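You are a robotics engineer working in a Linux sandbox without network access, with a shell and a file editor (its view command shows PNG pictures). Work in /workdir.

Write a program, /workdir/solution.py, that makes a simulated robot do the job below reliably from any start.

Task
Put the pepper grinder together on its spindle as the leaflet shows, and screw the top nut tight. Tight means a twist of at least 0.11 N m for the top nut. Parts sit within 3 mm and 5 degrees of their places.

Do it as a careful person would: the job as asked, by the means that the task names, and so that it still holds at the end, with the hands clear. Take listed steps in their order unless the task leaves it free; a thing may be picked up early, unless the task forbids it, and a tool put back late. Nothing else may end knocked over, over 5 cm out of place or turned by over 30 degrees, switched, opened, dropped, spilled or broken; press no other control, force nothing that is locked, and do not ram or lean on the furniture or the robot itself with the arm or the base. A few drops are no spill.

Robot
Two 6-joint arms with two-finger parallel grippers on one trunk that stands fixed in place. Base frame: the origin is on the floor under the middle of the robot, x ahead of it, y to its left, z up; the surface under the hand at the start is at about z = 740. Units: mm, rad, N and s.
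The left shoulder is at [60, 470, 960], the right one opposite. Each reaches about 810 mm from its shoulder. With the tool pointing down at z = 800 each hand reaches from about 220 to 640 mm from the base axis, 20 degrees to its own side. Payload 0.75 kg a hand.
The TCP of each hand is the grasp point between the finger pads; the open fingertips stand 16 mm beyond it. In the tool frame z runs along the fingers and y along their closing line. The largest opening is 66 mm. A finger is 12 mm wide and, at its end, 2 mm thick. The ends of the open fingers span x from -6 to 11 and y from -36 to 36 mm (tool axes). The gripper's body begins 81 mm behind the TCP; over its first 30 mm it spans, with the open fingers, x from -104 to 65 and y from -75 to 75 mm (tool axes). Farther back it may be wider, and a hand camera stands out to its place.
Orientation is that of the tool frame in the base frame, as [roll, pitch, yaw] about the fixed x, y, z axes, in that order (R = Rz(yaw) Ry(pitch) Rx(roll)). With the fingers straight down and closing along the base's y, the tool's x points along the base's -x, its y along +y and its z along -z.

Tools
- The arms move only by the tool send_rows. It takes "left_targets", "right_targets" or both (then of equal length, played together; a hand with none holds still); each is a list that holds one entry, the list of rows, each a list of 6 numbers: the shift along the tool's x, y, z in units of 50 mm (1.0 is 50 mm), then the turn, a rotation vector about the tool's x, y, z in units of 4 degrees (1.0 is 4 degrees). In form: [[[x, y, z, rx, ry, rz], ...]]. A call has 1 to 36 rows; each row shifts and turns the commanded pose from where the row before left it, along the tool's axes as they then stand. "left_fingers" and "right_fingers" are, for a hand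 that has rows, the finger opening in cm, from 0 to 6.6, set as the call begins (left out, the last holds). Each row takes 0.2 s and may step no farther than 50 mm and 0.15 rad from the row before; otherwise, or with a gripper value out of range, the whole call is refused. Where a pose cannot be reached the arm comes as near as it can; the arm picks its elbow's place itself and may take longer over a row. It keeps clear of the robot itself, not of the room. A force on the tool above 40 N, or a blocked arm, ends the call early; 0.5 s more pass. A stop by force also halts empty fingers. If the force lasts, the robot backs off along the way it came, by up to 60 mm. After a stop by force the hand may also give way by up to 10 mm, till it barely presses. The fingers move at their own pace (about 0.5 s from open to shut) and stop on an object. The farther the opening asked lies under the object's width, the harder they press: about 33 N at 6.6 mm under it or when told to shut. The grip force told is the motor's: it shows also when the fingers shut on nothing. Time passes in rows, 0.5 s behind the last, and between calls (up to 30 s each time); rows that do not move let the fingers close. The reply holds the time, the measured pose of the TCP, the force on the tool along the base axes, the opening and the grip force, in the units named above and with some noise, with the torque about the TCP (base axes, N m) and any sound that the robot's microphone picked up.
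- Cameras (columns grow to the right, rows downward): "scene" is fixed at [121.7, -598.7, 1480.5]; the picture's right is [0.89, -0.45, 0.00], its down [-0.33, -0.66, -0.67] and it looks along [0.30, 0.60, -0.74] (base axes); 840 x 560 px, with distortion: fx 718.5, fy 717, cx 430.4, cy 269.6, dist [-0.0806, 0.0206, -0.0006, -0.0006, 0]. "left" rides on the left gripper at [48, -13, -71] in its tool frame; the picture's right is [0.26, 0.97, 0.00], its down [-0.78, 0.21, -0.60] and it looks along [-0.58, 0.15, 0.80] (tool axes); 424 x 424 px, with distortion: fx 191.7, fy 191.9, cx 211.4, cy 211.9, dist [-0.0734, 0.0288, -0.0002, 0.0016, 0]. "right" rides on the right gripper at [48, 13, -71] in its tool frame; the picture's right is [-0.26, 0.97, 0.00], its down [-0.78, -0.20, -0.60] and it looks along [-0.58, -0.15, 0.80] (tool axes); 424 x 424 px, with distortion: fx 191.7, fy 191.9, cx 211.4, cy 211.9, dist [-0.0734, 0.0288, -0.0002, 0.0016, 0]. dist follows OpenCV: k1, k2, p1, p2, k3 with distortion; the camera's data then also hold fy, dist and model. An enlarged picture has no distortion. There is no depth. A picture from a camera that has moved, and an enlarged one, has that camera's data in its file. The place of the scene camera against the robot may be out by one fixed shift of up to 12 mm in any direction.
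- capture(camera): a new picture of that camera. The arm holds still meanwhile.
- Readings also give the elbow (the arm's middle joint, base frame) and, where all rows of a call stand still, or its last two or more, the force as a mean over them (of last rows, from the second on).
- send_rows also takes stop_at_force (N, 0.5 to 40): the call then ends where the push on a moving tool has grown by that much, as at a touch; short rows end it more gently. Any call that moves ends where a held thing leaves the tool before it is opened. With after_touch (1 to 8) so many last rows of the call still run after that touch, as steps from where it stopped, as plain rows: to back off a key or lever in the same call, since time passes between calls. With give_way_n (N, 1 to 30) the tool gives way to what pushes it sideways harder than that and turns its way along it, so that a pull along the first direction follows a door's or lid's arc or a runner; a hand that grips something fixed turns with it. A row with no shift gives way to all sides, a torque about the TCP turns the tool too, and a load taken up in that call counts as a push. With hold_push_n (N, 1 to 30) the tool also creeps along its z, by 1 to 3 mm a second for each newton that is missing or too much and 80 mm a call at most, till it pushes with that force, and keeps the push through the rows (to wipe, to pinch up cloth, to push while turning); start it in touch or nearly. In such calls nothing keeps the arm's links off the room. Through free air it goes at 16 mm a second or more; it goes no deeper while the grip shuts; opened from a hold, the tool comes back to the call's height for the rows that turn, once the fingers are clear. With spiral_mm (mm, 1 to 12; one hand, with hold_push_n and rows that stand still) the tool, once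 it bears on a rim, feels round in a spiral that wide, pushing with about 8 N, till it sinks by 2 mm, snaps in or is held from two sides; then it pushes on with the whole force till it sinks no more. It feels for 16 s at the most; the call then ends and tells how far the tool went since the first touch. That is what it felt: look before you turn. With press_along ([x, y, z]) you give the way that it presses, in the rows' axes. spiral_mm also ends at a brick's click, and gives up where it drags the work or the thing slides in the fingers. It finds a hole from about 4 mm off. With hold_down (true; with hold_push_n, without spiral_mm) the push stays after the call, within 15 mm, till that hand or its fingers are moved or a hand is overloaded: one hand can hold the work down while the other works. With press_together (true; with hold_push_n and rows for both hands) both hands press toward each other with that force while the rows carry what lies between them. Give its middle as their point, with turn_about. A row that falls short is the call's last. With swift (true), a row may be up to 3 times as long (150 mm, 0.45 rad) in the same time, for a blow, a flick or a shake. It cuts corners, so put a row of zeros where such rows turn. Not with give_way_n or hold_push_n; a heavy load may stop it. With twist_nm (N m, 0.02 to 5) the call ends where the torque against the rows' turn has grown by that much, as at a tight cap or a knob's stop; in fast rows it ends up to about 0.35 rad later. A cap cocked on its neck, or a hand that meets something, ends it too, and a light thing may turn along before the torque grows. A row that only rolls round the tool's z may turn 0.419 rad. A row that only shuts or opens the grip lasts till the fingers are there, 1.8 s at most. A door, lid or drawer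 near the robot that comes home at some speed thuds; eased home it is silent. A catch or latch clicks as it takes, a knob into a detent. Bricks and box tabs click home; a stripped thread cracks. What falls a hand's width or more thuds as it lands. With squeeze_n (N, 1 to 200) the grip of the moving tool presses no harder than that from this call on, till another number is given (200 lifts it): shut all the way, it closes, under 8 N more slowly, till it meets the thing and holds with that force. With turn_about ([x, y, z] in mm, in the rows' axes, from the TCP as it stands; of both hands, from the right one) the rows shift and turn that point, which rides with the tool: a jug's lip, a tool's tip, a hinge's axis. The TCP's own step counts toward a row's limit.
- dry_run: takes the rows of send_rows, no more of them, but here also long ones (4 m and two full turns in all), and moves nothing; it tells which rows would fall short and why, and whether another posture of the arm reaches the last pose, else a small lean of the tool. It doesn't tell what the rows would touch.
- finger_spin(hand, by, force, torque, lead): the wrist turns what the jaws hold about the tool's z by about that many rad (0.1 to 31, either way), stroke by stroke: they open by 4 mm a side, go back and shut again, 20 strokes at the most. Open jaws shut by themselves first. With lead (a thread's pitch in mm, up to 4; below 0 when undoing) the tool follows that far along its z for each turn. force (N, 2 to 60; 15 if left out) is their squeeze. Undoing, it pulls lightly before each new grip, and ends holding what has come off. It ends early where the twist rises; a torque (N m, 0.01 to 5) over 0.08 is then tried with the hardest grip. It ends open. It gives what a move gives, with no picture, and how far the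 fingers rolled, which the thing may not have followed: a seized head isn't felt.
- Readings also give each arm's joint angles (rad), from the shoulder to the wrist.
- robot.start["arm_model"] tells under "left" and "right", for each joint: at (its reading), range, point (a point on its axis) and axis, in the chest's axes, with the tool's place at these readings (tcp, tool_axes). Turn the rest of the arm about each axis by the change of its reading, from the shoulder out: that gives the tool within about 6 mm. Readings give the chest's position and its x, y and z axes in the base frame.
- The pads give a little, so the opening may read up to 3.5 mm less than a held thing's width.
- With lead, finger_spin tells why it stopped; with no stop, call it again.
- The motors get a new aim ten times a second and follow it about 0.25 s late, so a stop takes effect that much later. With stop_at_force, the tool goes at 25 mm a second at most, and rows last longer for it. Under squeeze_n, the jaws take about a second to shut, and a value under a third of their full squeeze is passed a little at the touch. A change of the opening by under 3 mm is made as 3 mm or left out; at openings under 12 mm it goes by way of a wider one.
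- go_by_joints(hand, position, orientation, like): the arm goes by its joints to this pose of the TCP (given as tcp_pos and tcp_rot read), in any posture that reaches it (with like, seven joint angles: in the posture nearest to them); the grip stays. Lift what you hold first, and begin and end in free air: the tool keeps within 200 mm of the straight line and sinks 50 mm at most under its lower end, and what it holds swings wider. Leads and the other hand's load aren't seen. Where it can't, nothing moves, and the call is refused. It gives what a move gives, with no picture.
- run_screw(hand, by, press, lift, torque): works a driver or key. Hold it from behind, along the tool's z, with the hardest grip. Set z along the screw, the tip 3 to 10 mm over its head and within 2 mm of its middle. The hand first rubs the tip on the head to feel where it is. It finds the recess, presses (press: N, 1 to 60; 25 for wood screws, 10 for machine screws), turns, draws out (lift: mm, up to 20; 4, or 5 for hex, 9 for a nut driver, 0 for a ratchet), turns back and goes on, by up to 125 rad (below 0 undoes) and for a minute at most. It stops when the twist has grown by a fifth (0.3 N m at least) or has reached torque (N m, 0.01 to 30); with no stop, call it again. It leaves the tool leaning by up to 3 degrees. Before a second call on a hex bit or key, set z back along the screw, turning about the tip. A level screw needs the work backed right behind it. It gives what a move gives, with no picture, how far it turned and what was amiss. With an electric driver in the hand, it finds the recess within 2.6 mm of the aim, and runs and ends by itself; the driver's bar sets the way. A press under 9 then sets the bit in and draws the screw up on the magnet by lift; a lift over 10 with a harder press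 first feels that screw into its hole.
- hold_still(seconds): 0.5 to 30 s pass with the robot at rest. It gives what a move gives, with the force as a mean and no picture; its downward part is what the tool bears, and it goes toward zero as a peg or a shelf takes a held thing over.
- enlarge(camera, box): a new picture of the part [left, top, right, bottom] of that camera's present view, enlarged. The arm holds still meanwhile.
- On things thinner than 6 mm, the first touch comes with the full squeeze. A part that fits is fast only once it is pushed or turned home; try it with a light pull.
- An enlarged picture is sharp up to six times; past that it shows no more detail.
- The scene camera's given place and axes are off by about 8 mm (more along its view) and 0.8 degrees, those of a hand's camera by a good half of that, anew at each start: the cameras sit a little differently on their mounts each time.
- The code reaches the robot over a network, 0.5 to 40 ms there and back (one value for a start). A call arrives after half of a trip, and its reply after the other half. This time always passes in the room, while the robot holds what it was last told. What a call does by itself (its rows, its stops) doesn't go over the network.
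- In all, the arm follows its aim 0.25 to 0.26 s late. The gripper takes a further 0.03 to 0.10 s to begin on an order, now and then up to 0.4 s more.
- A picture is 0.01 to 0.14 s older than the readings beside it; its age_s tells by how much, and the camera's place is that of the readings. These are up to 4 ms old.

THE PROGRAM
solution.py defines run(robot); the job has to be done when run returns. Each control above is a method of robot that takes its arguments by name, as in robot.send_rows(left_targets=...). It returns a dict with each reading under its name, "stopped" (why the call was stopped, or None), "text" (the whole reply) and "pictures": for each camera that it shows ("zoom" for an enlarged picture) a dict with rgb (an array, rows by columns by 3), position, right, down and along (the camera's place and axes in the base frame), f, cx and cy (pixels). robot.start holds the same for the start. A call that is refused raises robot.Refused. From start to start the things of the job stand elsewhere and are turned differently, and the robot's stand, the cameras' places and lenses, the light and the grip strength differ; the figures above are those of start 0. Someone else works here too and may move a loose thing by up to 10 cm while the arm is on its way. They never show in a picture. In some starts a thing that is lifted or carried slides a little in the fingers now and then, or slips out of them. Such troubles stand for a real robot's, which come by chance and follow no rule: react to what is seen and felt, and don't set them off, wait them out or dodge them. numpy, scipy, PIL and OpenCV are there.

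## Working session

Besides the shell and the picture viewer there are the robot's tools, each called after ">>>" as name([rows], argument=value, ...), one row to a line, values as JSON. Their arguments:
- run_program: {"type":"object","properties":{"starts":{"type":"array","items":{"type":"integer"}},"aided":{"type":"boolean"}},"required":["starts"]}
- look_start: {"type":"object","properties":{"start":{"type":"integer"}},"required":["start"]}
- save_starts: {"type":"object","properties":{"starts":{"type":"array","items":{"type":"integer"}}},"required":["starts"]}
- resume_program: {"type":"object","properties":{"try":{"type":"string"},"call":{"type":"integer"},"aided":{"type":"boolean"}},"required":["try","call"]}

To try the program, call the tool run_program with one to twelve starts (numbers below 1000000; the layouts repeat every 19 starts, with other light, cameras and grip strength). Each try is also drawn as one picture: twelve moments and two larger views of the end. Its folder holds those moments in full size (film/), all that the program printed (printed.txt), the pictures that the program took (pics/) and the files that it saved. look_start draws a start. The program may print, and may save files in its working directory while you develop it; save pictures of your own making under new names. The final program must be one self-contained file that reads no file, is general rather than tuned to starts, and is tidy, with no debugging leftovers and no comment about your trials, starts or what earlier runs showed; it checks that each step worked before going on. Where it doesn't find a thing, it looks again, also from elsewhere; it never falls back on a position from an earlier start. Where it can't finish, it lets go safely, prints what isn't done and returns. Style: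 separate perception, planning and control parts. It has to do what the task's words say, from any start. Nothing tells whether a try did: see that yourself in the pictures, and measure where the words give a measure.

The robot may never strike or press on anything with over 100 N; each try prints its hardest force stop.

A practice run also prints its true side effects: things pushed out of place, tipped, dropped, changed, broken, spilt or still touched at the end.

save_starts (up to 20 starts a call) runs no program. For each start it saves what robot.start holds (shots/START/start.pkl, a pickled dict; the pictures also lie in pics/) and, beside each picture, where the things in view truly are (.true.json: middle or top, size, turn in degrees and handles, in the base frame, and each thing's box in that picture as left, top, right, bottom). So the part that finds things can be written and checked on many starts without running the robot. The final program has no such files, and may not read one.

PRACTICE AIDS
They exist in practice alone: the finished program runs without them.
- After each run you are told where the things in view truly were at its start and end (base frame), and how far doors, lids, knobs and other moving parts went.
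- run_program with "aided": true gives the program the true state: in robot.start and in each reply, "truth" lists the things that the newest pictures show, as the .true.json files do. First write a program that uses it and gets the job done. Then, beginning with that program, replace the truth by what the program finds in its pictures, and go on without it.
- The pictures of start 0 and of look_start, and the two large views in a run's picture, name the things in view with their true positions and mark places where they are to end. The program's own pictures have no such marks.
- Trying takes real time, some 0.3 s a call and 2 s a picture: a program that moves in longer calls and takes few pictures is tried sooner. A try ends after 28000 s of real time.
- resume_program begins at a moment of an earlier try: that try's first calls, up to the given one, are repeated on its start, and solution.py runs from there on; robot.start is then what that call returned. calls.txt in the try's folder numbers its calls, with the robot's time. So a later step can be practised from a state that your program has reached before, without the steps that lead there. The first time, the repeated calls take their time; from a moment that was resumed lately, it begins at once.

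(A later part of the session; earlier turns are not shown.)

```bash
cd /workdir; cat src/a_head.py src/a_kin.py src/b_parts.py src/c_see.py
```

```text
"""Put the pepper grinder together on its spindle and screw the top nut tight.

Units are mm, rad, N and s. A pose is a 4 x 4 matrix; unless said otherwise it is in the base frame.
"""
import copy
import itertools
from collections import namedtuple

import cv2
import numpy as np
from scipy.optimize import least_squares
from scipy.spatial.transform import Rotation

SIDES = {"left": 1.0, "right": -1.0}
UP = np.array([0.0, 0.0, 1.0])


class Failure(Exception):
    """The job cannot be finished."""


class Setback(Exception):
    """A step did not work out and is to be begun again."""


# ======================================================================================
# Geometry
# ======================================================================================

def unit(v):
    v = np.asarray(v, float)
    return v / np.maximum(np.linalg.norm(v, axis=-1, keepdims=True), 1e-12)


def turn(vector):
    return Rotation.from_rotvec(vector).as_matrix()


def turn_vector(matrix):
    return Rotation.from_matrix(matrix).as_rotvec()


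def angle_between(a, b):
    return np.arctan2(np.linalg.norm(np.cross(a, b), axis=-1), (a * b).sum(-1))


def turn_onto(a, b):
    """The smallest rotation that takes the direction a to b."""
    return turn(unit(np.cross(a, b)) * angle_between(a, b))


def pose(rotation=np.eye(3), position=np.zeros(3)):
    rotation, position = np.asarray(rotation, float), np.asarray(position, float)
    out = np.zeros(np.broadcast_shapes(rotation.shape[:-2], position.shape[:-1]) + (4, 4))
    out[..., :3, :3], out[..., :3, 3], out[..., 3, 3] = rotation, position, 1.0
    return out


def inverse(frame):
    back = np.swapaxes(frame[..., :3, :3], -1, -2)
    return pose(back, -(back @ frame[..., :3, 3:])[..., 0])


def transform(frame, points):
    return points @ frame[:3, :3].T + frame[:3, 3]


def shifted(frame, shift):
    return pose(frame[..., :3, :3], frame[..., :3, 3] + shift)


def between(start, end, shares):
    """Poses on the straight way from start to end."""
    shares = np.asarray(shares, float)[:, None]
    spin = turn_vector(start[:3, :3].T @ end[:3, :3])
    return pose(start[:3, :3] @ turn(shares * spin), start[:3, 3] + shares * (end[:3, 3] - start[:3, 3]))


def hand_turn(yaw, tilt):
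    """Fingers down, closing level, leaning out by tilt toward the heading yaw."""
    yaw, tilt = np.broadcast_arrays(np.asarray(yaw, float), np.asarray(tilt, float))
    angles = np.stack([np.pi - tilt, yaw], -1)
    return Rotation.from_euler("yz", angles.reshape(-1, 2)).as_matrix().reshape(yaw.shape + (3, 3))



def reported_pose(reply, side):
    return pose(Rotation.from_euler("xyz", reply[side + "_tcp_rot"]).as_matrix(), reply[side + "_tcp_pos"])

class Kinematics:
    """One arm: waist, shoulder, elbow and a wrist whose three axes meet."""

    def __init__(self, model, chest):
        joints = [j for j, axis in enumerate(model["axis"]) if np.any(axis)]
        points = np.array(model["point"])[joints] + chest
        tool = pose(np.array(model["tool_axes"]).T, np.array(model["tcp"]) + chest)
        self.shoulder = points[1]
        self.upper, self.fore, self.hand = np.linalg.norm(np.diff([*points[[1, 2, 4]], tool[:3, 3]], axis=0), axis=1)
        sense = np.where([1, 0, 0, 1, 0, 1], np.sign(model["axis"][0][2]), 1.0)[:, None]
        travel = (np.array(model["range"]) - np.array(model["at"])[:, None])[joints]
        self.limits = np.sort(self.angles(tool)[:, None] + sense * travel)

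    def wrist(self, tool):
        return tool[..., :3, 3] - self.hand * tool[..., :3, 2]

    def angles(self, tool):
        """Joint angles, elbow up, for one or many poses of the tool."""
        reach = self.wrist(tool) - self.shoulder
        length = np.linalg.norm(reach, axis=-1)
        waist = np.arctan2(reach[..., 1], reach[..., 0])
        dip = -np.arcsin(reach[..., 2] / length)
        upper, fore = (np.arccos(np.clip((a * a + length ** 2 - b * b) / (2 * a * length), -1, 1))
                       for a, b in ((self.upper, self.fore), (self.fore, self.upper)))
        level = np.stack([-np.sin(waist), np.cos(waist), 0 * waist], -1)
        slope = dip + fore
        forearm = np.stack([np.cos(waist) * np.cos(slope), np.sin(waist) * np.cos(slope), -np.sin(slope)], -1)
        closing, along = tool[..., :3, 1], tool[..., :3, 2]
        hinge = unit(np.cross(forearm, along))
        twist, roll = (np.arctan2((np.cross(a, b) * axis).sum(-1), (a * b).sum(-1))
                       for a, b, axis in ((level, hinge, forearm), (hinge, closing, along)))
        return np.stack([waist, dip - upper, upper + fore, twist, angle_between(forearm, along), roll], -1)

    def links(self, angles):
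        """The elbow's place and the tool's pose at these joint angles."""
        frame, places = np.eye(3), [self.shoulder]
        for joint, (axis, length) in enumerate(zip((2, 1, 1, 0, 1, 0), (0, self.upper, self.fore, 0, self.hand, 0))):
            cos, sin = np.cos(angles[..., joint]), np.sin(angles[..., joint])
            step = np.zeros(cos.shape + (3, 3))
            i, j = (axis + 1) % 3, (axis + 2) % 3
            step[..., axis, axis], step[..., i, i], step[..., j, j] = 1, cos, cos
            step[..., j, i], step[..., i, j] = sin, -sin
            frame = frame @ step
            places.append(places[-1] + length * frame[..., 0])
        return places[2], pose(frame[..., ::-1] * [-1, 1, 1], places[-1])

    def tool(self, angles):
        return self.links(angles)[1]


# ======================================================================================
# The parts
# ======================================================================================

class Solid:
    """A turned shape. Its profile lists (radius, height, how well the edge shows) from the
    bottom up the outside, over the top and down the bore."""

    CELLS_PER_MM = 10

    def __init__(self, profile):
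        self.r, self.z, self.crease = np.array(profile, float).T
        steps = np.diff([self.r, self.z]).T
        self.normals, self.lengths = unit(steps[:, ::-1] * [1, -1]), np.linalg.norm(steps, axis=1)
        self.radius, self.height = self.r.max(), self.z.max()
        self.middle = UP * self.height / 2
        corners = np.round(np.c_[self.r, self.z] * self.CELLS_PER_MM).astype(np.int32)
        section = cv2.fillPoly(np.zeros(corners.max(0)[::-1] + 3, np.uint8), [corners], 1)
        self.section = cv2.erode(section, np.ones((5, 5), np.uint8)).astype(bool)
        self.section[0] = False

    def hides(self, points, eye):
        """Which points the solid hides from the eye, both in its own frame."""
        rays = unit(eye - points)
        span = np.hypot(self.height, 2 * self.radius)
        nearest = (([0, 0, self.height / 2] - points) * rays).sum(1)
        first = np.maximum(nearest - span / 2, 0.6)
        last = np.maximum(np.minimum(nearest + span / 2, np.linalg.norm(eye - points, axis=1)), first)
        depths = first[:, None] + (last - first)[:, None] * np.linspace(0, 1, 60) ** 1.3
        probes = (points[:, None] + rays[:, None] * depths[..., None]) * self.CELLS_PER_MM
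        rows = np.clip(np.round(probes[..., 2]), 0, self.section.shape[0] - 1).astype(int)
        columns = np.minimum(np.round(np.hypot(probes[..., 0], probes[..., 1])), self.section.shape[1] - 1)
        return self.section[rows, columns.astype(int)].any(1)

    def edges(self, eye, gap):
        """Points about gap apart on the edges that the eye sees, with their tangents and weights."""
        out, heading = np.hypot(eye[0], eye[1]), np.arctan2(eye[1], eye[0])
        rows = []
        for i in np.flatnonzero(self.r[1:-1] > 0.5) + 1:
            r, z = self.r[i], self.z[i]
            count = int(np.clip(2 * np.pi * r / gap, 10, 120))
            angle = (np.arange(count) + 0.5) * 2 * np.pi / count
            below, above = self.normals[i - 1:i + 1] @ [out * np.cos(angle) - r, np.full(count, eye[2] - z)] > 0
            weight = np.where(below & above, self.crease[i], below ^ above)
            cos, sin = np.cos(angle), np.sin(angle)
            rows.append(np.c_[r * cos, r * sin, np.full(count, z), -sin, cos, np.zeros(count), weight])
        for i in np.flatnonzero(self.normals[:, 0] > 0.05):
            across, along = self.normals[i]
            cos = (self.r[i] - along * (eye[2] - self.z[i]) / across) / max(out, 1e-6)
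            count = int(min(round(self.lengths[i] * out / np.hypot(out, eye[2] - self.z[i]) / gap), 40))
            if abs(cos) < 1 and count:
                share = (np.arange(count) + 0.5) / count
                r, z = (v[i] + share * (v[i + 1] - v[i]) for v in (self.r, self.z))
                for sin in np.sqrt(1 - cos * cos) * np.array([1, -1]):
                    rows.append(np.c_[r * cos, r * sin, z, np.tile([-along * cos, -along * sin, across, 1], (count, 1))])
        rows = np.vstack(rows)
        rows = rows[rows[:, 6] > 0]
        rows = rows[~self.hides(rows[:, :3], np.array([out, 0, eye[2]]))]
        spin = turn(heading * UP).T
        return rows[:, :3] @ spin, rows[:, 3:6] @ spin, rows[:, 6]

    def shell(self, top=np.inf, count=20):
        """Points round the outside, up to the height top."""
        keep = self.z <= top
        angle = np.arange(count)[:, None] * 2 * np.pi / count
        r, z = self.r[keep], self.z[keep]
        return np.stack([r * np.cos(angle), r * np.sin(angle), z + 0 * angle], -1).reshape(-1, 3)


FOOT_BASE = [(0, 0, 0), (27.7, 0, 0.3), (28.9, 1.1, 0.3), (28.9, 12, 0.7), (26.95, 14, 1), (18.9, 14, 0.7),
             (18.95, 17.5, 0.7), (17.5, 19, 1), (3, 19, 0)]
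SPINDLE = [(2.98, 154.2, 1), (2.96, 165.5, 0), (1.98, 167, 1), (0, 167, 0)]
SOLIDS = {name: Solid(profile) for name, profile in {
    "foot": FOOT_BASE + SPINDLE,
    "cone": [(3.47, 0, 0), (11.12, 0, 1), (11.14, 9, 0), (7.78, 18, 0.7), (3.47, 18, 1), (3.47, 0, 0)],
    "ring": [(12.1, 0, 0), (17.7, 0, 0.3), (18.33, 0.5, 0.3), (18.33, 15.35, 0.3), (17.77, 16, 1), (12.72, 16, 1),
             (12.1, 15.35, 0.3), (12.1, 0, 0)],
    "bush": [(3.5, 0, 0), (7, 0, 0.3), (7.5, 0.5, 0.3), (7.47, 23.4, 1), (6.85, 24, 0.5), (4.1, 24, 0.7),
             (3.5, 23.4, 0.7), (3.5, 0, 0)],
    "barrel": [(20.3, 0, 0), (25.76, 0, 0.3), (27.15, 3, 1), (27.25, 12.3, 1), (26.25, 14.5, 0), (26.3, 17.5, 0),
               (24.1, 44.5, 0), (23.7, 60, 0), (24.36, 77.6, 0), (25.93, 89.8, 0), (26, 92.7, 0), (24.9, 95, 0.5),
               (20.3, 95, 1), (20.3, 0, 0)],
    "guide": [(3.47, 0, 0), (17.2, 0, 0), (19.6, 2.3, 0), (19.6, 7, 0), (24.42, 7, 1), (24.42, 15, 0.5),
              (3.47, 15, 1), (3.47, 0, 0)],
    "head": [(3.45, 0, 0), (22.7, 0, 0), (25.4, 3.2, 0), (26, 8.6, 0), (25.85, 14, 0), (25.4, 18.1, 0),
             (21.9, 25, 0), (19.2, 27.4, 0), (14.4, 30.5, 0), (9, 32, 0), (3.45, 32, 1), (3.45, 0, 0)],
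    "collar": [(3.84, 0, 0), (9.4, 0, 0.3), (9.95, 0.5, 0.3), (9.95, 7.3, 0.3), (9.4, 8, 1), (4.1, 8, 1),
               (3.84, 7, 0.3), (3.84, 0, 0)],
    "nut": [(0, 0, 0), (9.25, 0, 0.3), (10.4, 0.9, 0.3), (10.4, 12.4, 0), (9.6, 15.15, 0), (8.9, 16.8, 0),
            (6.2, 18.95, 0), (4, 20, 0), (0, 20, 0)],
}.items()}
BARE_FOOT = Solid(FOOT_BASE + [(0, 19, 0)])

SPINDLE_END = Solid([(3, 140, 0)] + SPINDLE)
SPINDLE_ROD = Solid([(0, 19, 0), (3, 19, 0)] + SPINDLE)
SPINDLE_TOP = SOLIDS["foot"].height
TABLE_Z = 740.0
LEAFLET_TOP = 1010.0

WOOD, SHADE, DARK, PALE, BROWN, BRASS = range(6)

# seat: height of the part's bottom over the table when it is fitted. grip: height on the part at which
# it is held. pad: how far beyond the TCP that point lies. lean: the hand's best tilt for it, in degrees.
Part = namedtuple("Part", "title colours seat grip pad lean")
PARTS = {
    "foot": Part("foot", [PALE, DARK], 0, 125, 0, 20),
    "cone": Part("cone burr", [DARK, SHADE, PALE], 19, 7, 14.5, 30),
    "ring": Part("ring burr", [PALE, SHADE, DARK], 19, 9, 13, 35),
    "bush": Part("spindle bush", [PALE, SHADE], 37, 14, 10, 30),
    "barrel": Part("barrel", [BROWN], 14, 82, 3, 20),
    "guide": Part("spindle guide", [DARK], 102, 11.5, 14, 20),
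    "head": Part("head", [BROWN], 117, 13, 10, 20),
    "collar": Part("brass collar", [BRASS], 149, 5.5, 15.5, 20),
    "nut": Part("top nut", [PALE, SHADE], 157, 8, 13, 0),
}


def shape(name):
    """The solid by which a part is found in pictures."""
    return BARE_FOOT if name == "foot" else SOLIDS[name]


def outside(name, above=0.0):
    """The outer profile of a fitted part from this height on it, with heights over the table."""
    solid = SOLIDS[name]
    rows = np.c_[solid.r, solid.z + PARTS[name].seat, solid.crease][1:solid.z.argmax() + 1]
    return rows[rows[:, 1] >= PARTS[name].seat + above].tolist()


GRINDER = Solid(FOOT_BASE[:5] + outside("barrel", 1) + outside("guide", 8) + [(23, 117.5, 1)] + outside("head", 1)
                + outside("collar", 1) + [(0, 157, 0)])


# ======================================================================================
# Perception: pictures, and shapes fitted to their edges
# ======================================================================================

class Picture:
    """One picture of a hand's camera. Points are given in the camera's frame."""

    def __init__(self, data):
        self.rgb = np.asarray(data["rgb"], np.float32)
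        self.size = np.array(self.rgb.shape[1::-1])
        self.focal = np.array([data["f"], data.get("fy", data["f"])])
        self.centre = np.array([data["cx"], data["cy"]])
        self.dist = np.array(data.get("dist", np.zeros(5)), float)
        axes = np.transpose([data["right"], data["down"], data["along"]])
        self.reported = pose(Rotation.from_matrix(axes).as_matrix(), data["position"])
        self.fields = {}

    def project(self, points):
        x, y = np.moveaxis(points[..., :2] / np.maximum(points[..., 2:], 1e-3), -1, 0)
        k1, k2, p1, p2 = self.dist[:4]
        square = np.minimum(x * x + y * y, 4.0)
        gain = 1 + k1 * square + k2 * square ** 2 + 2 * (p1 * y + p2 * x)
        return np.stack([x * gain + p2 * square, y * gain + p1 * square], -1) * self.focal + self.centre

    def rays(self, pixels):
        flat = np.asarray((pixels - self.centre) / self.focal, float).reshape(-1, 1, 2)
        flat = cv2.undistortPoints(flat, np.eye(3), self.dist).reshape(np.shape(pixels))
        return unit(np.concatenate([flat, np.ones(flat.shape[:-1] + (1,))], -1))

    def follow(self, points, tangents):
        """For points on edges: their pixels, the edges' normals, and how far each mm moves them along these."""
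        pixels = self.project(points)
        normals = unit(self.project(points + 0.05 * tangents) - pixels)[:, ::-1] * [1, -1]
        slopes = (self.project(points[:, None] + 0.01 * np.eye(3)) - pixels[:, None]) @ normals[..., None] / 0.01
        return pixels, normals, slopes[..., 0]

    def shows(self, pixels, border=2):
        return ((pixels >= border) & (pixels <= self.size - 1 - border)).all(-1)

    def at(self, image, pixels):
        column, row = np.moveaxis(np.clip(np.round(pixels), 0, self.size - 1).astype(int), -1, 0)
        return image[row, column]

    def edge_field(self, blur):
        """Strength (0 to 1) and doubled angle of the colour gradient, as complex numbers."""
        if blur not in self.fields:
            smooth = np.log(cv2.GaussianBlur(self.rgb, (0, 0), blur) + 25)
            slope = (np.gradient(smooth, axis=1) + 1j * np.gradient(smooth, axis=0)) * np.hypot(blur, 1)
            self.fields[blur] = (slope ** 2).sum(-1) / ((np.abs(slope) ** 2).sum(-1) + EDGE_FLOOR ** 2)
        return self.fields[blur]

    def edges_across(self, pixels, normals, reach, blur):
        """Offsets and strengths (0 to 1) of the clearest edges along each normal."""
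        smooth, step = cv2.GaussianBlur(self.rgb, (0, 0), blur), max(0.5, blur / 2)
        offsets = np.arange(-np.ceil(reach / step) - 2, np.ceil(reach / step) + 3) * step
        line = pixels[:, None] + offsets[:, None] * normals[:, None]
        aside = normals[:, None, ::-1] * [2 * blur, -2 * blur]
        colour = np.mean([cv2.remap(smooth, np.float32(line + k * aside), None, cv2.INTER_CUBIC,
                                    borderMode=cv2.BORDER_REPLICATE) for k in (-1, 0, 1)], 0)
        slope = np.linalg.norm(colour[:, 2:] - colour[:, :-2], axis=2) / (2 * step) * np.hypot(blur, 1)
        before, here, after = slope[:, :-2], slope[:, 1:-1], slope[:, 2:]
        found = offsets[2:-2] + step * np.clip((before - after) / np.minimum(2 * (before - 2 * here + after), -1e-9), -0.5, 0.5)
        contrast = (here / (colour[:, 2:-2].mean(2) + 25)) ** 2
        strength = np.where((here > before) & (here >= after), contrast / (contrast + EDGE_FLOOR ** 2), 0)
        best = np.argsort(-strength, axis=1)[:, :5]
        return np.take_along_axis(found, best, 1), np.take_along_axis(strength, best, 1)


EDGE_FLOOR = 0.04
Outline = namedtuple("Outline", "points pixels normals slopes weights share")
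Fit = namedtuple("Fit", "place score")


def outline(picture, solid, place, hidden):
    """The edges that the picture would show of the solid at this place, and their share of all."""
    scale = np.linalg.norm(place[:3, 3] + place[:3, 2] * solid.height / 2) / picture.focal[0]
    points, tangents, weights = solid.edges(inverse(place)[:3, 3], max(2 * scale, solid.radius / 12))
    points = transform(place, points)
    pixels, normals, slopes = picture.follow(points, tangents @ place[:3, :3].T)
    keep = picture.shows(pixels) & (points[:, 2] > 10) & ~hidden(points)
    return Outline(*(column[keep] for column in (points, pixels, normals, slopes, weights)), np.average(keep, weights=weights))


def slide(picture, solid, place, hidden, reach, scales=(1.0,)):
    """Move the place across the view by up to reach, and along it by the scales, to where its edges fit best."""
    seen = outline(picture, solid, place, hidden)
    if len(seen.points) < 8:
        return place
    middle = seen.points.mean(0)
    pixel = picture.project(middle)
    span = reach * picture.focal[0] / np.linalg.norm(middle)
    step = max(1, int(span / 14))
    steps = np.arange(-np.ceil(span / step), np.ceil(span / step) + 1) * step
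    shifts = np.stack(np.meshgrid(steps, steps), -1).reshape(-1, 2)
    wanted = seen.weights * (seen.normals @ [1, -1j]) ** 2 / seen.weights.sum()
    field = picture.edge_field(0.7 * step)
    scores = np.array([(picture.at(field, pixel + (seen.pixels - pixel) / scale + shifts[:, None]) @ wanted).real
                       for scale in scales]) - 0.05 * (shifts ** 2).sum(1) / span ** 2
    scale, shift = np.unravel_index(scores.argmax(), scores.shape)
    return shifted(place, picture.rays(pixel + shifts[shift]) * np.linalg.norm(middle) * scales[scale] - middle)


def refine(pictures, solid, place, hidden, depth, tilt):
    """Settle the solid on the edges. depth and tilt tell how far these may be out."""
    pivot = np.array([0, 0, solid.height / 2])
    sight = unit(transform(place, pivot))
    along = np.outer(sight, sight)
    prior = np.zeros((6, 6))
    prior[:3, :3], prior[3:, 3:] = along / depth ** 2 + (np.eye(3) - along) / 20 ** 2, np.eye(3) / tilt ** 2
    moved, score = np.zeros(6), 0.0
    for widths in ((2.0, 1.4, 1.0), (1.0, 0.7, 0.5)):
        middle, rows, shares = transform(place, pivot), [], []
        for picture in pictures:
            seen = outline(picture, solid, place, hidden)
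            if len(seen.points) < 8:
                continue
            coarse = max(1.0, 0.25 * picture.focal[0] / np.linalg.norm(middle) * widths[0] / 2)
            offsets, strengths = picture.edges_across(seen.pixels, seen.normals, 3 * widths[0] * coarse, 0.6 * coarse)
            slopes = np.c_[seen.slopes, np.cross(seen.points - middle, seen.slopes)]
            rows.append((slopes / coarse, offsets / coarse, strengths, seen.weights))
            shares.append(seen.share)
        if not rows:
            return Fit(place, 0.0)
        slopes, offsets, strengths, weights = (np.concatenate(column) for column in zip(*rows))
        step = np.zeros(6)
        for width in np.repeat(widths, 3):
            misses = offsets - (slopes @ step)[:, None]
            match = strengths * np.exp(-0.5 * (misses / width) ** 2)
            total = match.sum(1) + 1e-9
            pull = 0.25 * weights * total / (total + 0.25) * np.sqrt(strengths.max(1)) / width ** 2
            information = (slopes.T * pull) @ slopes + prior
            step += np.linalg.solve(information, slopes.T @ (pull * (match * misses).sum(1) / total) - prior @ (moved + step))
        score = np.average(match.max(1), weights=weights) * min(1.0, sum(shares) / 0.35)
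        rotation = turn(step[3:]) @ place[:3, :3]
        place, moved = pose(rotation, middle + step[:3] - rotation @ pivot), moved + step
    return Fit(place, score)


# ======================================================================================
# Perception: finding parts on the table by their colours
# ======================================================================================

def colour_classes(picture):
    """Each pixel's class, judged against the wood of the table."""
    red, green, blue = np.moveaxis(np.log(cv2.GaussianBlur(picture.rgb, (0, 0), 0.6) + 12), -1, 0)
    warm, hue, light = red - blue, red - green - 0.43 * (red - blue), (red + green + blue) / 3
    wood = (warm > 0.25) & (warm < 0.55) & (np.abs(hue) < 0.07) & (light > 4.45)
    if wood.mean() < 0.01:
        return np.full(warm.shape, DARK)
    warm, hue, light = (feature - np.median(feature[wood]) for feature in (warm, hue, light))
    return np.select([(hue < -0.06) & (warm > 0), (hue > 0.03) & (warm > -0.25) & (light < -0.2),
                      (warm < -0.13) & (light < -0.35), warm < -0.13, light < -0.25],
                     [BRASS, BROWN, DARK, PALE, SHADE], WOOD)


def colour_matches(picture, classes, camera, solid, colours, rest, hidden, count):
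    """The places that best fit the solid to a patch of its colours, if it rests in the pose rest but elsewhere."""
    patch = np.isin(classes, colours)
    stride = 1 if solid.radius < 9 else 2
    pixels = np.argwhere(patch[::stride, ::stride])[:, ::-1] * stride
    if not len(pixels):
        return []
    sights = picture.rays(pixels)
    rays = sights @ camera[:3, :3].T
    axis = rest[:3, 2]
    ranges = (transform(rest, solid.middle)[2] - camera[2, 3]) / np.minimum(rays[:, 2], -1e-3)
    middles = camera[:3, 3] + rays * ranges[:, None]
    keep = (rays[:, 2] < -0.3) & within_work_area(middles) & ~hidden(sights * ranges[:, None])
    rays, ranges, middles = rays[keep], ranges[keep], middles[keep]
    across = unit(np.cross(rays, axis + 1e-6))[:, None]
    angle = np.arange(12)[:, None] * np.pi / 6
    outward = across * np.cos(angle) + np.cross(across, rays[:, None]) * np.sin(angle)
    rise = outward @ axis
    radial = outward - rise[..., None] * axis
    heights = solid.z - solid.height / 2
    corner = (np.linalg.norm(radial, axis=-1)[..., None] * solid.r + rise[..., None] * heights).argmax(-1)
    rim = unit(radial) * solid.r[corner][..., None] + axis * heights[corner][..., None]
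    margin = outward * (2.0 * ranges / picture.focal[0])[:, None, None]
    inner, outer, core = (picture.project(transform(inverse(camera), middles[:, None] + offset))
                          for offset in (0.72 * rim, 1.15 * rim + margin, 0.35 * rim))
    filled = 0.7 * picture.at(patch, inner).mean(1) + 0.3 * picture.at(patch, core).mean(1)
    around = picture.at(classes, outer)
    free = (0.5 * ~np.isin(around, np.setdiff1d(colours, SHADE)) + 0.5 * (around <= SHADE)).mean(1)
    scores = filled * free ** 2 * picture.shows(inner).all(1)
    found = []
    while len(found) < count and scores.max(initial=0) > 0.25:
        best = scores.argmax()
        found.append((scores[best], pose(rest[:3, :3], middles[best] - axis * solid.height / 2)))
        scores[np.linalg.norm(middles - middles[best], axis=1) < 1.5 * solid.radius + 5] = 0
    return found


def within_work_area(points):
    return (points[..., 0] > 150) & (points[..., 0] < 720) & (np.abs(points[..., 1]) < 540)


# ======================================================================================
# Perception: the fingers in the picture
# ======================================================================================

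FINGER_OUTLINE = np.array([(20.0, 28.3, -44.6), (7.2, 1.2, 18.8), (-3.0, 0.8, 17.7), (-29.2, 7.8, -56.4)])


def finger_corners(mount, opening):
    """The corners of both fingers' outlines in the camera's frame."""
    return np.array([transform(inverse(mount), (FINGER_OUTLINE + [0, opening / 2, 0]) * [1, side, 1]) for side in (-1, 1)])


def finger_shadow(mount, opening, margin):
    """A test for the points, in the camera's frame, that lie in line with a finger or within margin of it."""
    corners = finger_corners(mount, opening)
    normals = unit(np.cross(corners[:, :-1], corners[:, 1:]))
    normals *= np.sign(normals @ corners.mean(1)[..., None])
    return lambda points: (unit(points) @ normals.transpose(0, 2, 1) > -margin).all(-1).any(0)


def find_tcp(pictures, mount, opening):
    """Where the fingers' outlines put the TCP in the camera's frame. The changing background averages out."""
    picture = copy.copy(pictures[0])
    picture.rgb = np.mean([each.rgb for each in pictures], 0)
    corners = finger_corners(mount, opening)
    spans = np.array([(0.5, 0.97), (0.25, 0.75), (0.03, 0.5)])
    shares = np.linspace(*spans.T, 10)[:, None, :, None]
    points = (corners[:, :-1] + shares * np.diff(corners, axis=1)).reshape(-1, 3)
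    tangents = np.tile(unit(np.diff(corners, axis=1)).reshape(-1, 3), (10, 1))
    shift = np.zeros(3)
    for width in (5, 4, 3, 2, 1.5, 1, 0.7, 0.7):
        pixels, normals, slopes = picture.follow(points + shift, tangents)
        offsets, strengths = picture.edges_across(pixels, normals, 3 * width, 0.6)
        match = strengths ** 4 * np.exp(-0.5 * (offsets / width) ** 2)
        shift += np.linalg.solve((slopes.T * match.sum(1)) @ slopes + 0.1 * np.eye(3), slopes.T @ (match * offsets).sum(1))
    return inverse(mount)[:3, 3] + shift
```

```bash
cd /workdir; cat src/d_world.py
```

```text
# ======================================================================================
# Perception: where the arms, the cameras and the parts truly are
# ======================================================================================

class ArmModel:
    """An arm's geometry with its errors: six joint offsets, and the camera's shift and turn on its mount."""

    SPREAD = np.r_[np.radians([1.5, 1.5, 1.5, 4, 3, 4]), 5, 5, 5, np.radians([0.4, 0.4, 0.4])]

    def __init__(self, start, side):
        self.kinematics = Kinematics(start["arm_model"][side], np.array(start["chest position"]))
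        reading, camera = reported_pose(start, side), Picture(start["pictures"][side]).reported
        self.given_mount = pose((inverse(reading) @ camera)[:3, :3], [48.05, -12.7 * SIDES[side], -70.9])
        self.reading_offset = (camera @ inverse(self.given_mount) - reading)[:3, 3]
        self.errors = np.zeros(12)
        self.seen_tcp = None

    @property
    def mount(self):
        return pose(turn(self.errors[9:]) @ self.given_mount[:3, :3], self.given_mount[:3, 3] + self.errors[6:9])

    def tcp_miss(self):
        return np.zeros(3) if self.seen_tcp is None else transform(self.mount, self.seen_tcp)

    def tool(self, motor_angles):
        return self.kinematics.tool(motor_angles + self.errors[:6])

    def motor_angles(self, tool):
        return self.kinematics.angles(tool) - self.errors[:6]


class View:
    """What a hand's camera sees from where the hand stands now. Places are in the base frame."""

    def __init__(self, robot, side, model, opening):
        self.robot, self.side, self.model, self.opening = robot, side, model, opening
        self.wide = Picture(robot.capture(camera=side)["pictures"][side])
        self.angles = model.kinematics.angles(self.wide.reported @ inverse(model.given_mount))
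        self.classes = colour_classes(self.wide)
        self.zooms = []

    @property
    def tool(self):
        return self.model.tool(self.angles)

    @property
    def camera(self):
        return self.tool @ self.model.mount

    def fingers(self, margin=0.02):
        return finger_shadow(self.model.mount, self.opening, margin)

    def zoom(self, points):
        """An enlarged picture of these points of the camera's frame."""
        pixels = np.clip(self.wide.project(points), 0, self.wide.size - 1)
        half = np.clip(np.ptp(pixels, axis=0).max() / 2 + 8, 35, self.wide.size.min() / 2 - 1)
        for size, picture in self.zooms:
            if size < 1.3 * half and picture.shows(picture.project(points), 12).all():
                return picture
        middle = np.clip((pixels.min(0) + pixels.max(0)) / 2, half, self.wide.size - 1 - half)
        box = [int(edge) for edge in (*(middle - half), *(middle + half))]
        self.zooms.append((half, Picture(self.robot.enlarge(camera=self.side, box=box)["pictures"]["zoom"])))
        return self.zooms[-1][1]

    def locate(self, solid, place, reach, others=(), depth=2.0, tilt=0.004):
        """Fit a solid that lies within reach of this place. others are the (solid, place) that may hide it."""
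        hidden = self.hidden_by(others)
        place = inverse(self.camera) @ place
        if reach > 3:
            place = self.level(slide(self.wide, solid, place, hidden, reach), place, solid)
        seen = outline(self.wide, solid, place, hidden).points
        if len(seen) < 8:
            return Fit(self.camera @ place, 0.0)
        zoom = self.zoom(seen)
        scales = 1 + np.linspace(-1, 1, 5) * depth / np.linalg.norm(seen.mean(0))
        fit = refine([zoom], solid, slide(zoom, solid, place, hidden, 2.5, scales), hidden, depth, tilt)
        return Fit(self.camera @ fit.place, fit.score)

    def level(self, place, before, solid):
        """Move a place that is seen from above along the line of sight to the height that it had before."""
        middle, old = (transform(each, solid.height / 2 * UP) for each in (place, before))
        up = self.camera[2, :3]
        if unit(middle) @ up > -0.35:
            return place
        return shifted(place, middle * np.clip((old - middle) @ up / (middle @ up), -0.1, 0.1))

    def hidden_by(self, others):
        """A test for the points of the camera's frame that the fingers or these (solid, place) hide."""
        fingers = self.fingers()
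        frames = [(solid, inverse(place) @ self.camera) for solid, place in others]
        return lambda points: np.any([fingers(points)] + [solid.hides(transform(frame, points), frame[:3, 3])
                                                          for solid, frame in frames], 0)

    def locate_held(self, name, hold):
        """Fit a part that is between the pads, where it may have slid down and swung. The place is in the tool frame."""
        solid, hidden = shape(name), self.fingers()
        fit = self.locate(solid, self.tool @ hold, 2, depth=2.0, tilt=0.02)
        if fit.score < SURE:
            pad, down, to_camera = pad_point(name), -self.tool[2, :3] * [1, 0, 1], inverse(self.model.mount)
            guesses = [to_camera @ pose(turn([0, swing, 0]), pad + drop * down) @ shifted(hold, -pad)
                       for swing in np.arange(-0.5, 0.55, 0.1) for drop in np.arange(0, 22, 3.5)]
            rough = [refine([self.wide], solid, slide(self.wide, solid, guess, hidden, 3), hidden, 2.0, 0.05)
                     for guess in guesses]
            rough = [each for each in rough if abs(transform(self.model.mount @ each.place, PARTS[name].grip * UP)[1]) < 2.5]
            close = [self.locate(solid, self.camera @ each.place, 2, depth=2.0, tilt=0.05)
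                     for each in sorted(rough, key=lambda each: -each.score)[:3]]
            fit = max([fit] + [each for each in close if each.score > fit.score + 0.05], key=lambda each: each.score)
        return Fit(inverse(self.tool) @ fit.place, fit.score)

    def search(self, wanted, doubt, known=()):
        """All parts seen on the table, as (name, fit in the camera's frame), but for the known (solid, place).
        wanted gives for each name the poses in which the part may rest. doubt is the share by which the
        camera's aim and distances may be out."""
        camera, hidden = self.camera, self.fingers(0.02 + doubt / 2)
        scales = 1 + doubt * np.linspace(-2, 2, 5)
        rough = []
        for name, rests in wanted.items():
            solid = shape(name)
            matches = [(colour, place) for rest in rests for colour, place in colour_matches(
                self.wide, self.classes, camera, solid, PARTS[name].colours, rest, hidden, 4 + len(known))
                if not any(np.linalg.norm(transform(place, solid.middle)[:2] - transform(spot, other.middle)[:2])
                           < other.radius for other, spot in known)]
            for colour, place in sorted(matches, key=lambda match: -match[0])[:4 + len(rests)]:
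                place = slide(self.wide, solid, inverse(camera) @ place, hidden, 3 + 0.3 * solid.radius, scales)
                fit = refine([self.wide], solid, place, hidden, doubt * np.linalg.norm(place[:3, 3]), doubt)
                if colour * fit.score > 0.36:
                    rough.append((name, solid, colour, fit.place))
        close = []
        for name, solid, colour, place in rough:
            zoom = self.zoom(transform(place, solid.shell()))
            place = slide(zoom, solid, place, hidden, 2.5, 1 + doubt * np.linspace(-1.5, 1.5, 7))
            fit = refine([zoom], solid, place, hidden, doubt * np.linalg.norm(place[:3, 3]) / 2, doubt / 2)
            close.append((name, solid, fit._replace(score=fit.score * np.sqrt(colour))))
        found = []
        for name, solid, fit in sorted(close, key=lambda entry: -entry[2].score):
            sight = unit(transform(fit.place, UP * solid.height / 2))
            size = solid.radius / np.linalg.norm(fit.place[:3, 3])
            if fit.score > MIN_FIND and all(angle_between(sight, other) > 0.8 * max(size, big) for _, _, other, big in found):
                found.append((name, fit, sight, size))
        return [entry[:2] for entry in found]


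MIN_FIND = 0.35

Sighting = namedtuple("Sighting", "side angles mark height point")


class Calibration:
    """Finds both arms' errors from sightings of marks: parts that stand still on the table."""

    def __init__(self, start):
        self.models = {side: ArmModel(start, side) for side in SIDES}
        self.marks, self.sightings = [], []

    def add_mark(self, position):
        self.marks.append(np.array(position[:2]))
        return len(self.marks) - 1

    def add(self, view, mark, place, height):
        """Note that the point at this height on the axis of place (in the camera's frame) stands over the mark."""
        self.sightings.append(Sighting(view.side, view.angles, mark, height, transform(place, height * UP)))

    def misses(self, marks):
        """By how many standard deviations each sighting is out, in the camera's frame."""
        sides, angles, index, heights, seen = (np.array(column) for column in zip(*self.sightings))
        points = np.c_[marks[index], TABLE_Z + heights, np.ones(len(index))]
        expected = np.zeros_like(seen)
        for side, model in self.models.items():
            own = sides == side
            expected[own] = (inverse(model.tool(angles[own]) @ model.mount) @ points[own, :, None])[:, :3, 0]
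        ranges = np.linalg.norm(expected, axis=1, keepdims=True)
        across = (unit(expected) - unit(seen)) * ranges / (0.2 + 0.001 * ranges)
        along = (ranges - np.linalg.norm(seen, axis=1, keepdims=True)) / (1.0 + 0.02 * ranges)
        return np.c_[across, along]

    def solve(self, tolerances=(1.5,)):
        """Fit errors and marks; sightings that are out by much more than the tolerance count for little."""
        def unpack(values):
            for model, errors in zip(self.models.values(), values[:24].reshape(2, 12)):
                model.errors = errors * ArmModel.SPREAD
            return values[24:].reshape(-1, 2)

        def residuals(values, weights):
            sightings = self.misses(unpack(values)) * weights
            fingers = [model.tcp_miss() / 0.2 for model in self.models.values()]
            return np.r_[sightings.ravel(), np.ravel(fingers), values[:24], (values[24:] - before) / 100]

        before = np.ravel(self.marks)
        values = np.r_[np.ravel([model.errors / ArmModel.SPREAD for model in self.models.values()]), before]
        for tolerance in np.repeat(tolerances, 2):
            out = np.linalg.norm(self.misses(unpack(values)), axis=1, keepdims=True)
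            weights = 1.5 / tolerance / np.sqrt(1 + (out / tolerance) ** 2)
            values = least_squares(residuals, values, args=(weights,), max_nfev=4, method="trf", x_scale="jac").x
        self.marks = list(unpack(values))


class World:
    """What is known of the table: the parts' places, what is on the spindle and where the leaflets begin."""

    def __init__(self, start):
        self.calibration = Calibration(start)
        self.places, self.marks, self.stack = {}, {}, []
        self.last_seen = {}
        self.area, self.wall = None, None

    def bodies(self, *leave_out):
        """(solid, place) of all that stands on the table."""
        loose = [(SOLIDS[name], place) for name, place in self.places.items() if name not in leave_out]
        fitted = [(SOLIDS[name], self.seat(name)) for name in self.stack if name not in leave_out and "foot" in self.places]
        return loose + fitted

    def seat(self, name):
        return shifted(self.places["foot"], PARTS[name].seat * UP)

    def landmark(self):
        """The part by which the grinder is best seen from above."""
        return [name for name in ["foot"] + self.stack if SOLIDS[name].radius > 20][-1]

    def survey(self, looks):
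        """Calibrate both arms and place the parts, from (view, what was found in it) of many looks."""
        finds = [(view, name, fit) for view, found in looks for name, fit in found]
        self.choose(finds, 45.0)
        self.calibration.solve((60, 20, 6, 1.5))
        for side, model in self.calibration.models.items():
            own = [view for view, _ in looks if view.side == side]
            model.seen_tcp = find_tcp([view.wide for view in own], model.mount, own[0].opening)
        self.calibration.solve()
        self.choose(finds, 5.0)
        self.calibration.solve()
        self.places = {name: standing(self.calibration.marks[mark]) for name, mark in self.marks.items()}
        corners = np.vstack([transform(place, solid.shell()) for solid, place in self.bodies()])[:, :2]
        self.area = np.array([corners.min(0), corners.max(0)])
        self.wall = self.find_wall([view for view, _ in looks])

    def choose(self, finds, radius):
        """Give each name the spot on which most finds of it agree within radius."""
        calibration = self.calibration
        calibration.marks, calibration.sightings, self.marks = [], [], {}
        names, scores = np.array([name for _, name, _ in finds]), np.array([fit.score for _, _, fit in finds])
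        spots = np.array([on_table(view.camera, transform(fit.place, mark_height(name) * UP), mark_height(name))
                          for view, name, fit in finds])
        near = np.linalg.norm(spots[:, None] - spots, axis=-1) < radius
        agree = near & (names[:, None] == names)
        taken = np.zeros(len(finds), bool)
        for best in np.argsort(-(agree @ scores)):
            name = str(names[best])
            if name not in self.marks and not taken[best] and (agree[best].sum() > 1 or scores[best] > SURE):
                self.marks[name] = calibration.add_mark(spots[agree[best]].mean(0))
                taken |= np.linalg.norm(spots - spots[best], axis=1) < 12
                for view, _, fit in (finds[i] for i in np.flatnonzero(agree[best])):
                    calibration.add(view, self.marks[name], fit.place, mark_height(name))

    def find_wall(self, views):
        """The x at which the bare wood ends behind the parts."""
        (_, right), (far, left) = self.area
        xs = far + np.arange(0, 250, 3.0)
        points = np.stack(np.broadcast_arrays(xs[:, None], np.arange(right, left, 10.0), TABLE_Z), -1)
        wood, seen = np.zeros((2,) + points.shape[:2])
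        for view in views:
            local = transform(inverse(view.camera), points.reshape(-1, 3))
            pixels = view.wide.project(local)
            shown = view.wide.shows(pixels) & (unit(local)[:, 2] > 0.6) & ~view.fingers(0.05)(local)
            seen += shown.reshape(seen.shape)
            wood += (shown & (view.wide.at(view.classes, pixels) <= SHADE)).reshape(seen.shape)
        ended = (wood < 0.4 * seen).mean(1) > 0.3
        return xs[ended.argmax()] - 3 if ended.any() else xs[-1]

    def note(self, view, name, place):
        """Take in a close look at a part on the table."""
        self.places[name] = place
        if place[2, 2] > 0.99:
            if name not in self.marks or np.linalg.norm(self.calibration.marks[self.marks[name]] - place[:2, 3]) > 3:
                self.marks[name] = self.calibration.add_mark(place[:2, 3])

    def forget(self, name):
        """Note that a part is no longer at its place."""
        self.last_seen[name] = self.places.pop(name)[:2, 3]
        self.marks.pop(name, None)

    def missing(self):
        return [name for name in PARTS if name not in self.places and name not in self.stack]

    def candidates(self, view, name):
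        """Where the view shows a part that is missing."""
        mark = self.landmark() if name == "foot" else name
        lift = PARTS[mark].seat if name == "foot" else 0
        found = view.search({mark: [shifted(standing((0, 0)), lift * UP)]}, 0.015, self.bodies())
        top = mark_height(mark)
        return [Fit(standing(on_table(view.camera, transform(fit.place, top * UP), lift + top)), fit.score) for _, fit in found]

    def gone(self, view):
        """The parts at whose places the view shows bare wood."""
        names = []
        for name, place in self.places.items():
            solid = shape(name)
            middle = UP * solid.height / 2
            points = transform(inverse(view.camera) @ place, middle + 0.7 * (solid.shell(count=8) - middle))
            pixels = view.wide.project(points)
            shown = view.wide.shows(pixels) & (unit(points)[:, 2] > 0.6) & ~view.fingers(0.05)(points)
            if shown.all() and (view.wide.at(view.classes, pixels) == WOOD).mean() > 0.8:
                names.append(name)
        return names


SURE = 0.6


def mark_height(name):
    return shape(name).height


def standing(spot):
    return pose(position=[spot[0], spot[1], TABLE_Z])


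def on_table(camera, point, height):
    """x and y at which the ray to a point of the camera's frame is at this height over the table."""
    ray = camera[:3, :3] @ point
    return (camera[:3, 3] + ray * (TABLE_Z + height - camera[2, 3]) / ray[2])[:2]


def crossing(sights):
    """The point that best fits these (eye, point): sharply across each line of sight, loosely along it."""
    weights = [np.eye(3) - 0.99 * np.outer(unit(point - eye), unit(point - eye)) for eye, point in sights]
    return np.linalg.solve(sum(weights), sum(weight @ point for weight, (_, point) in zip(weights, sights)))
```

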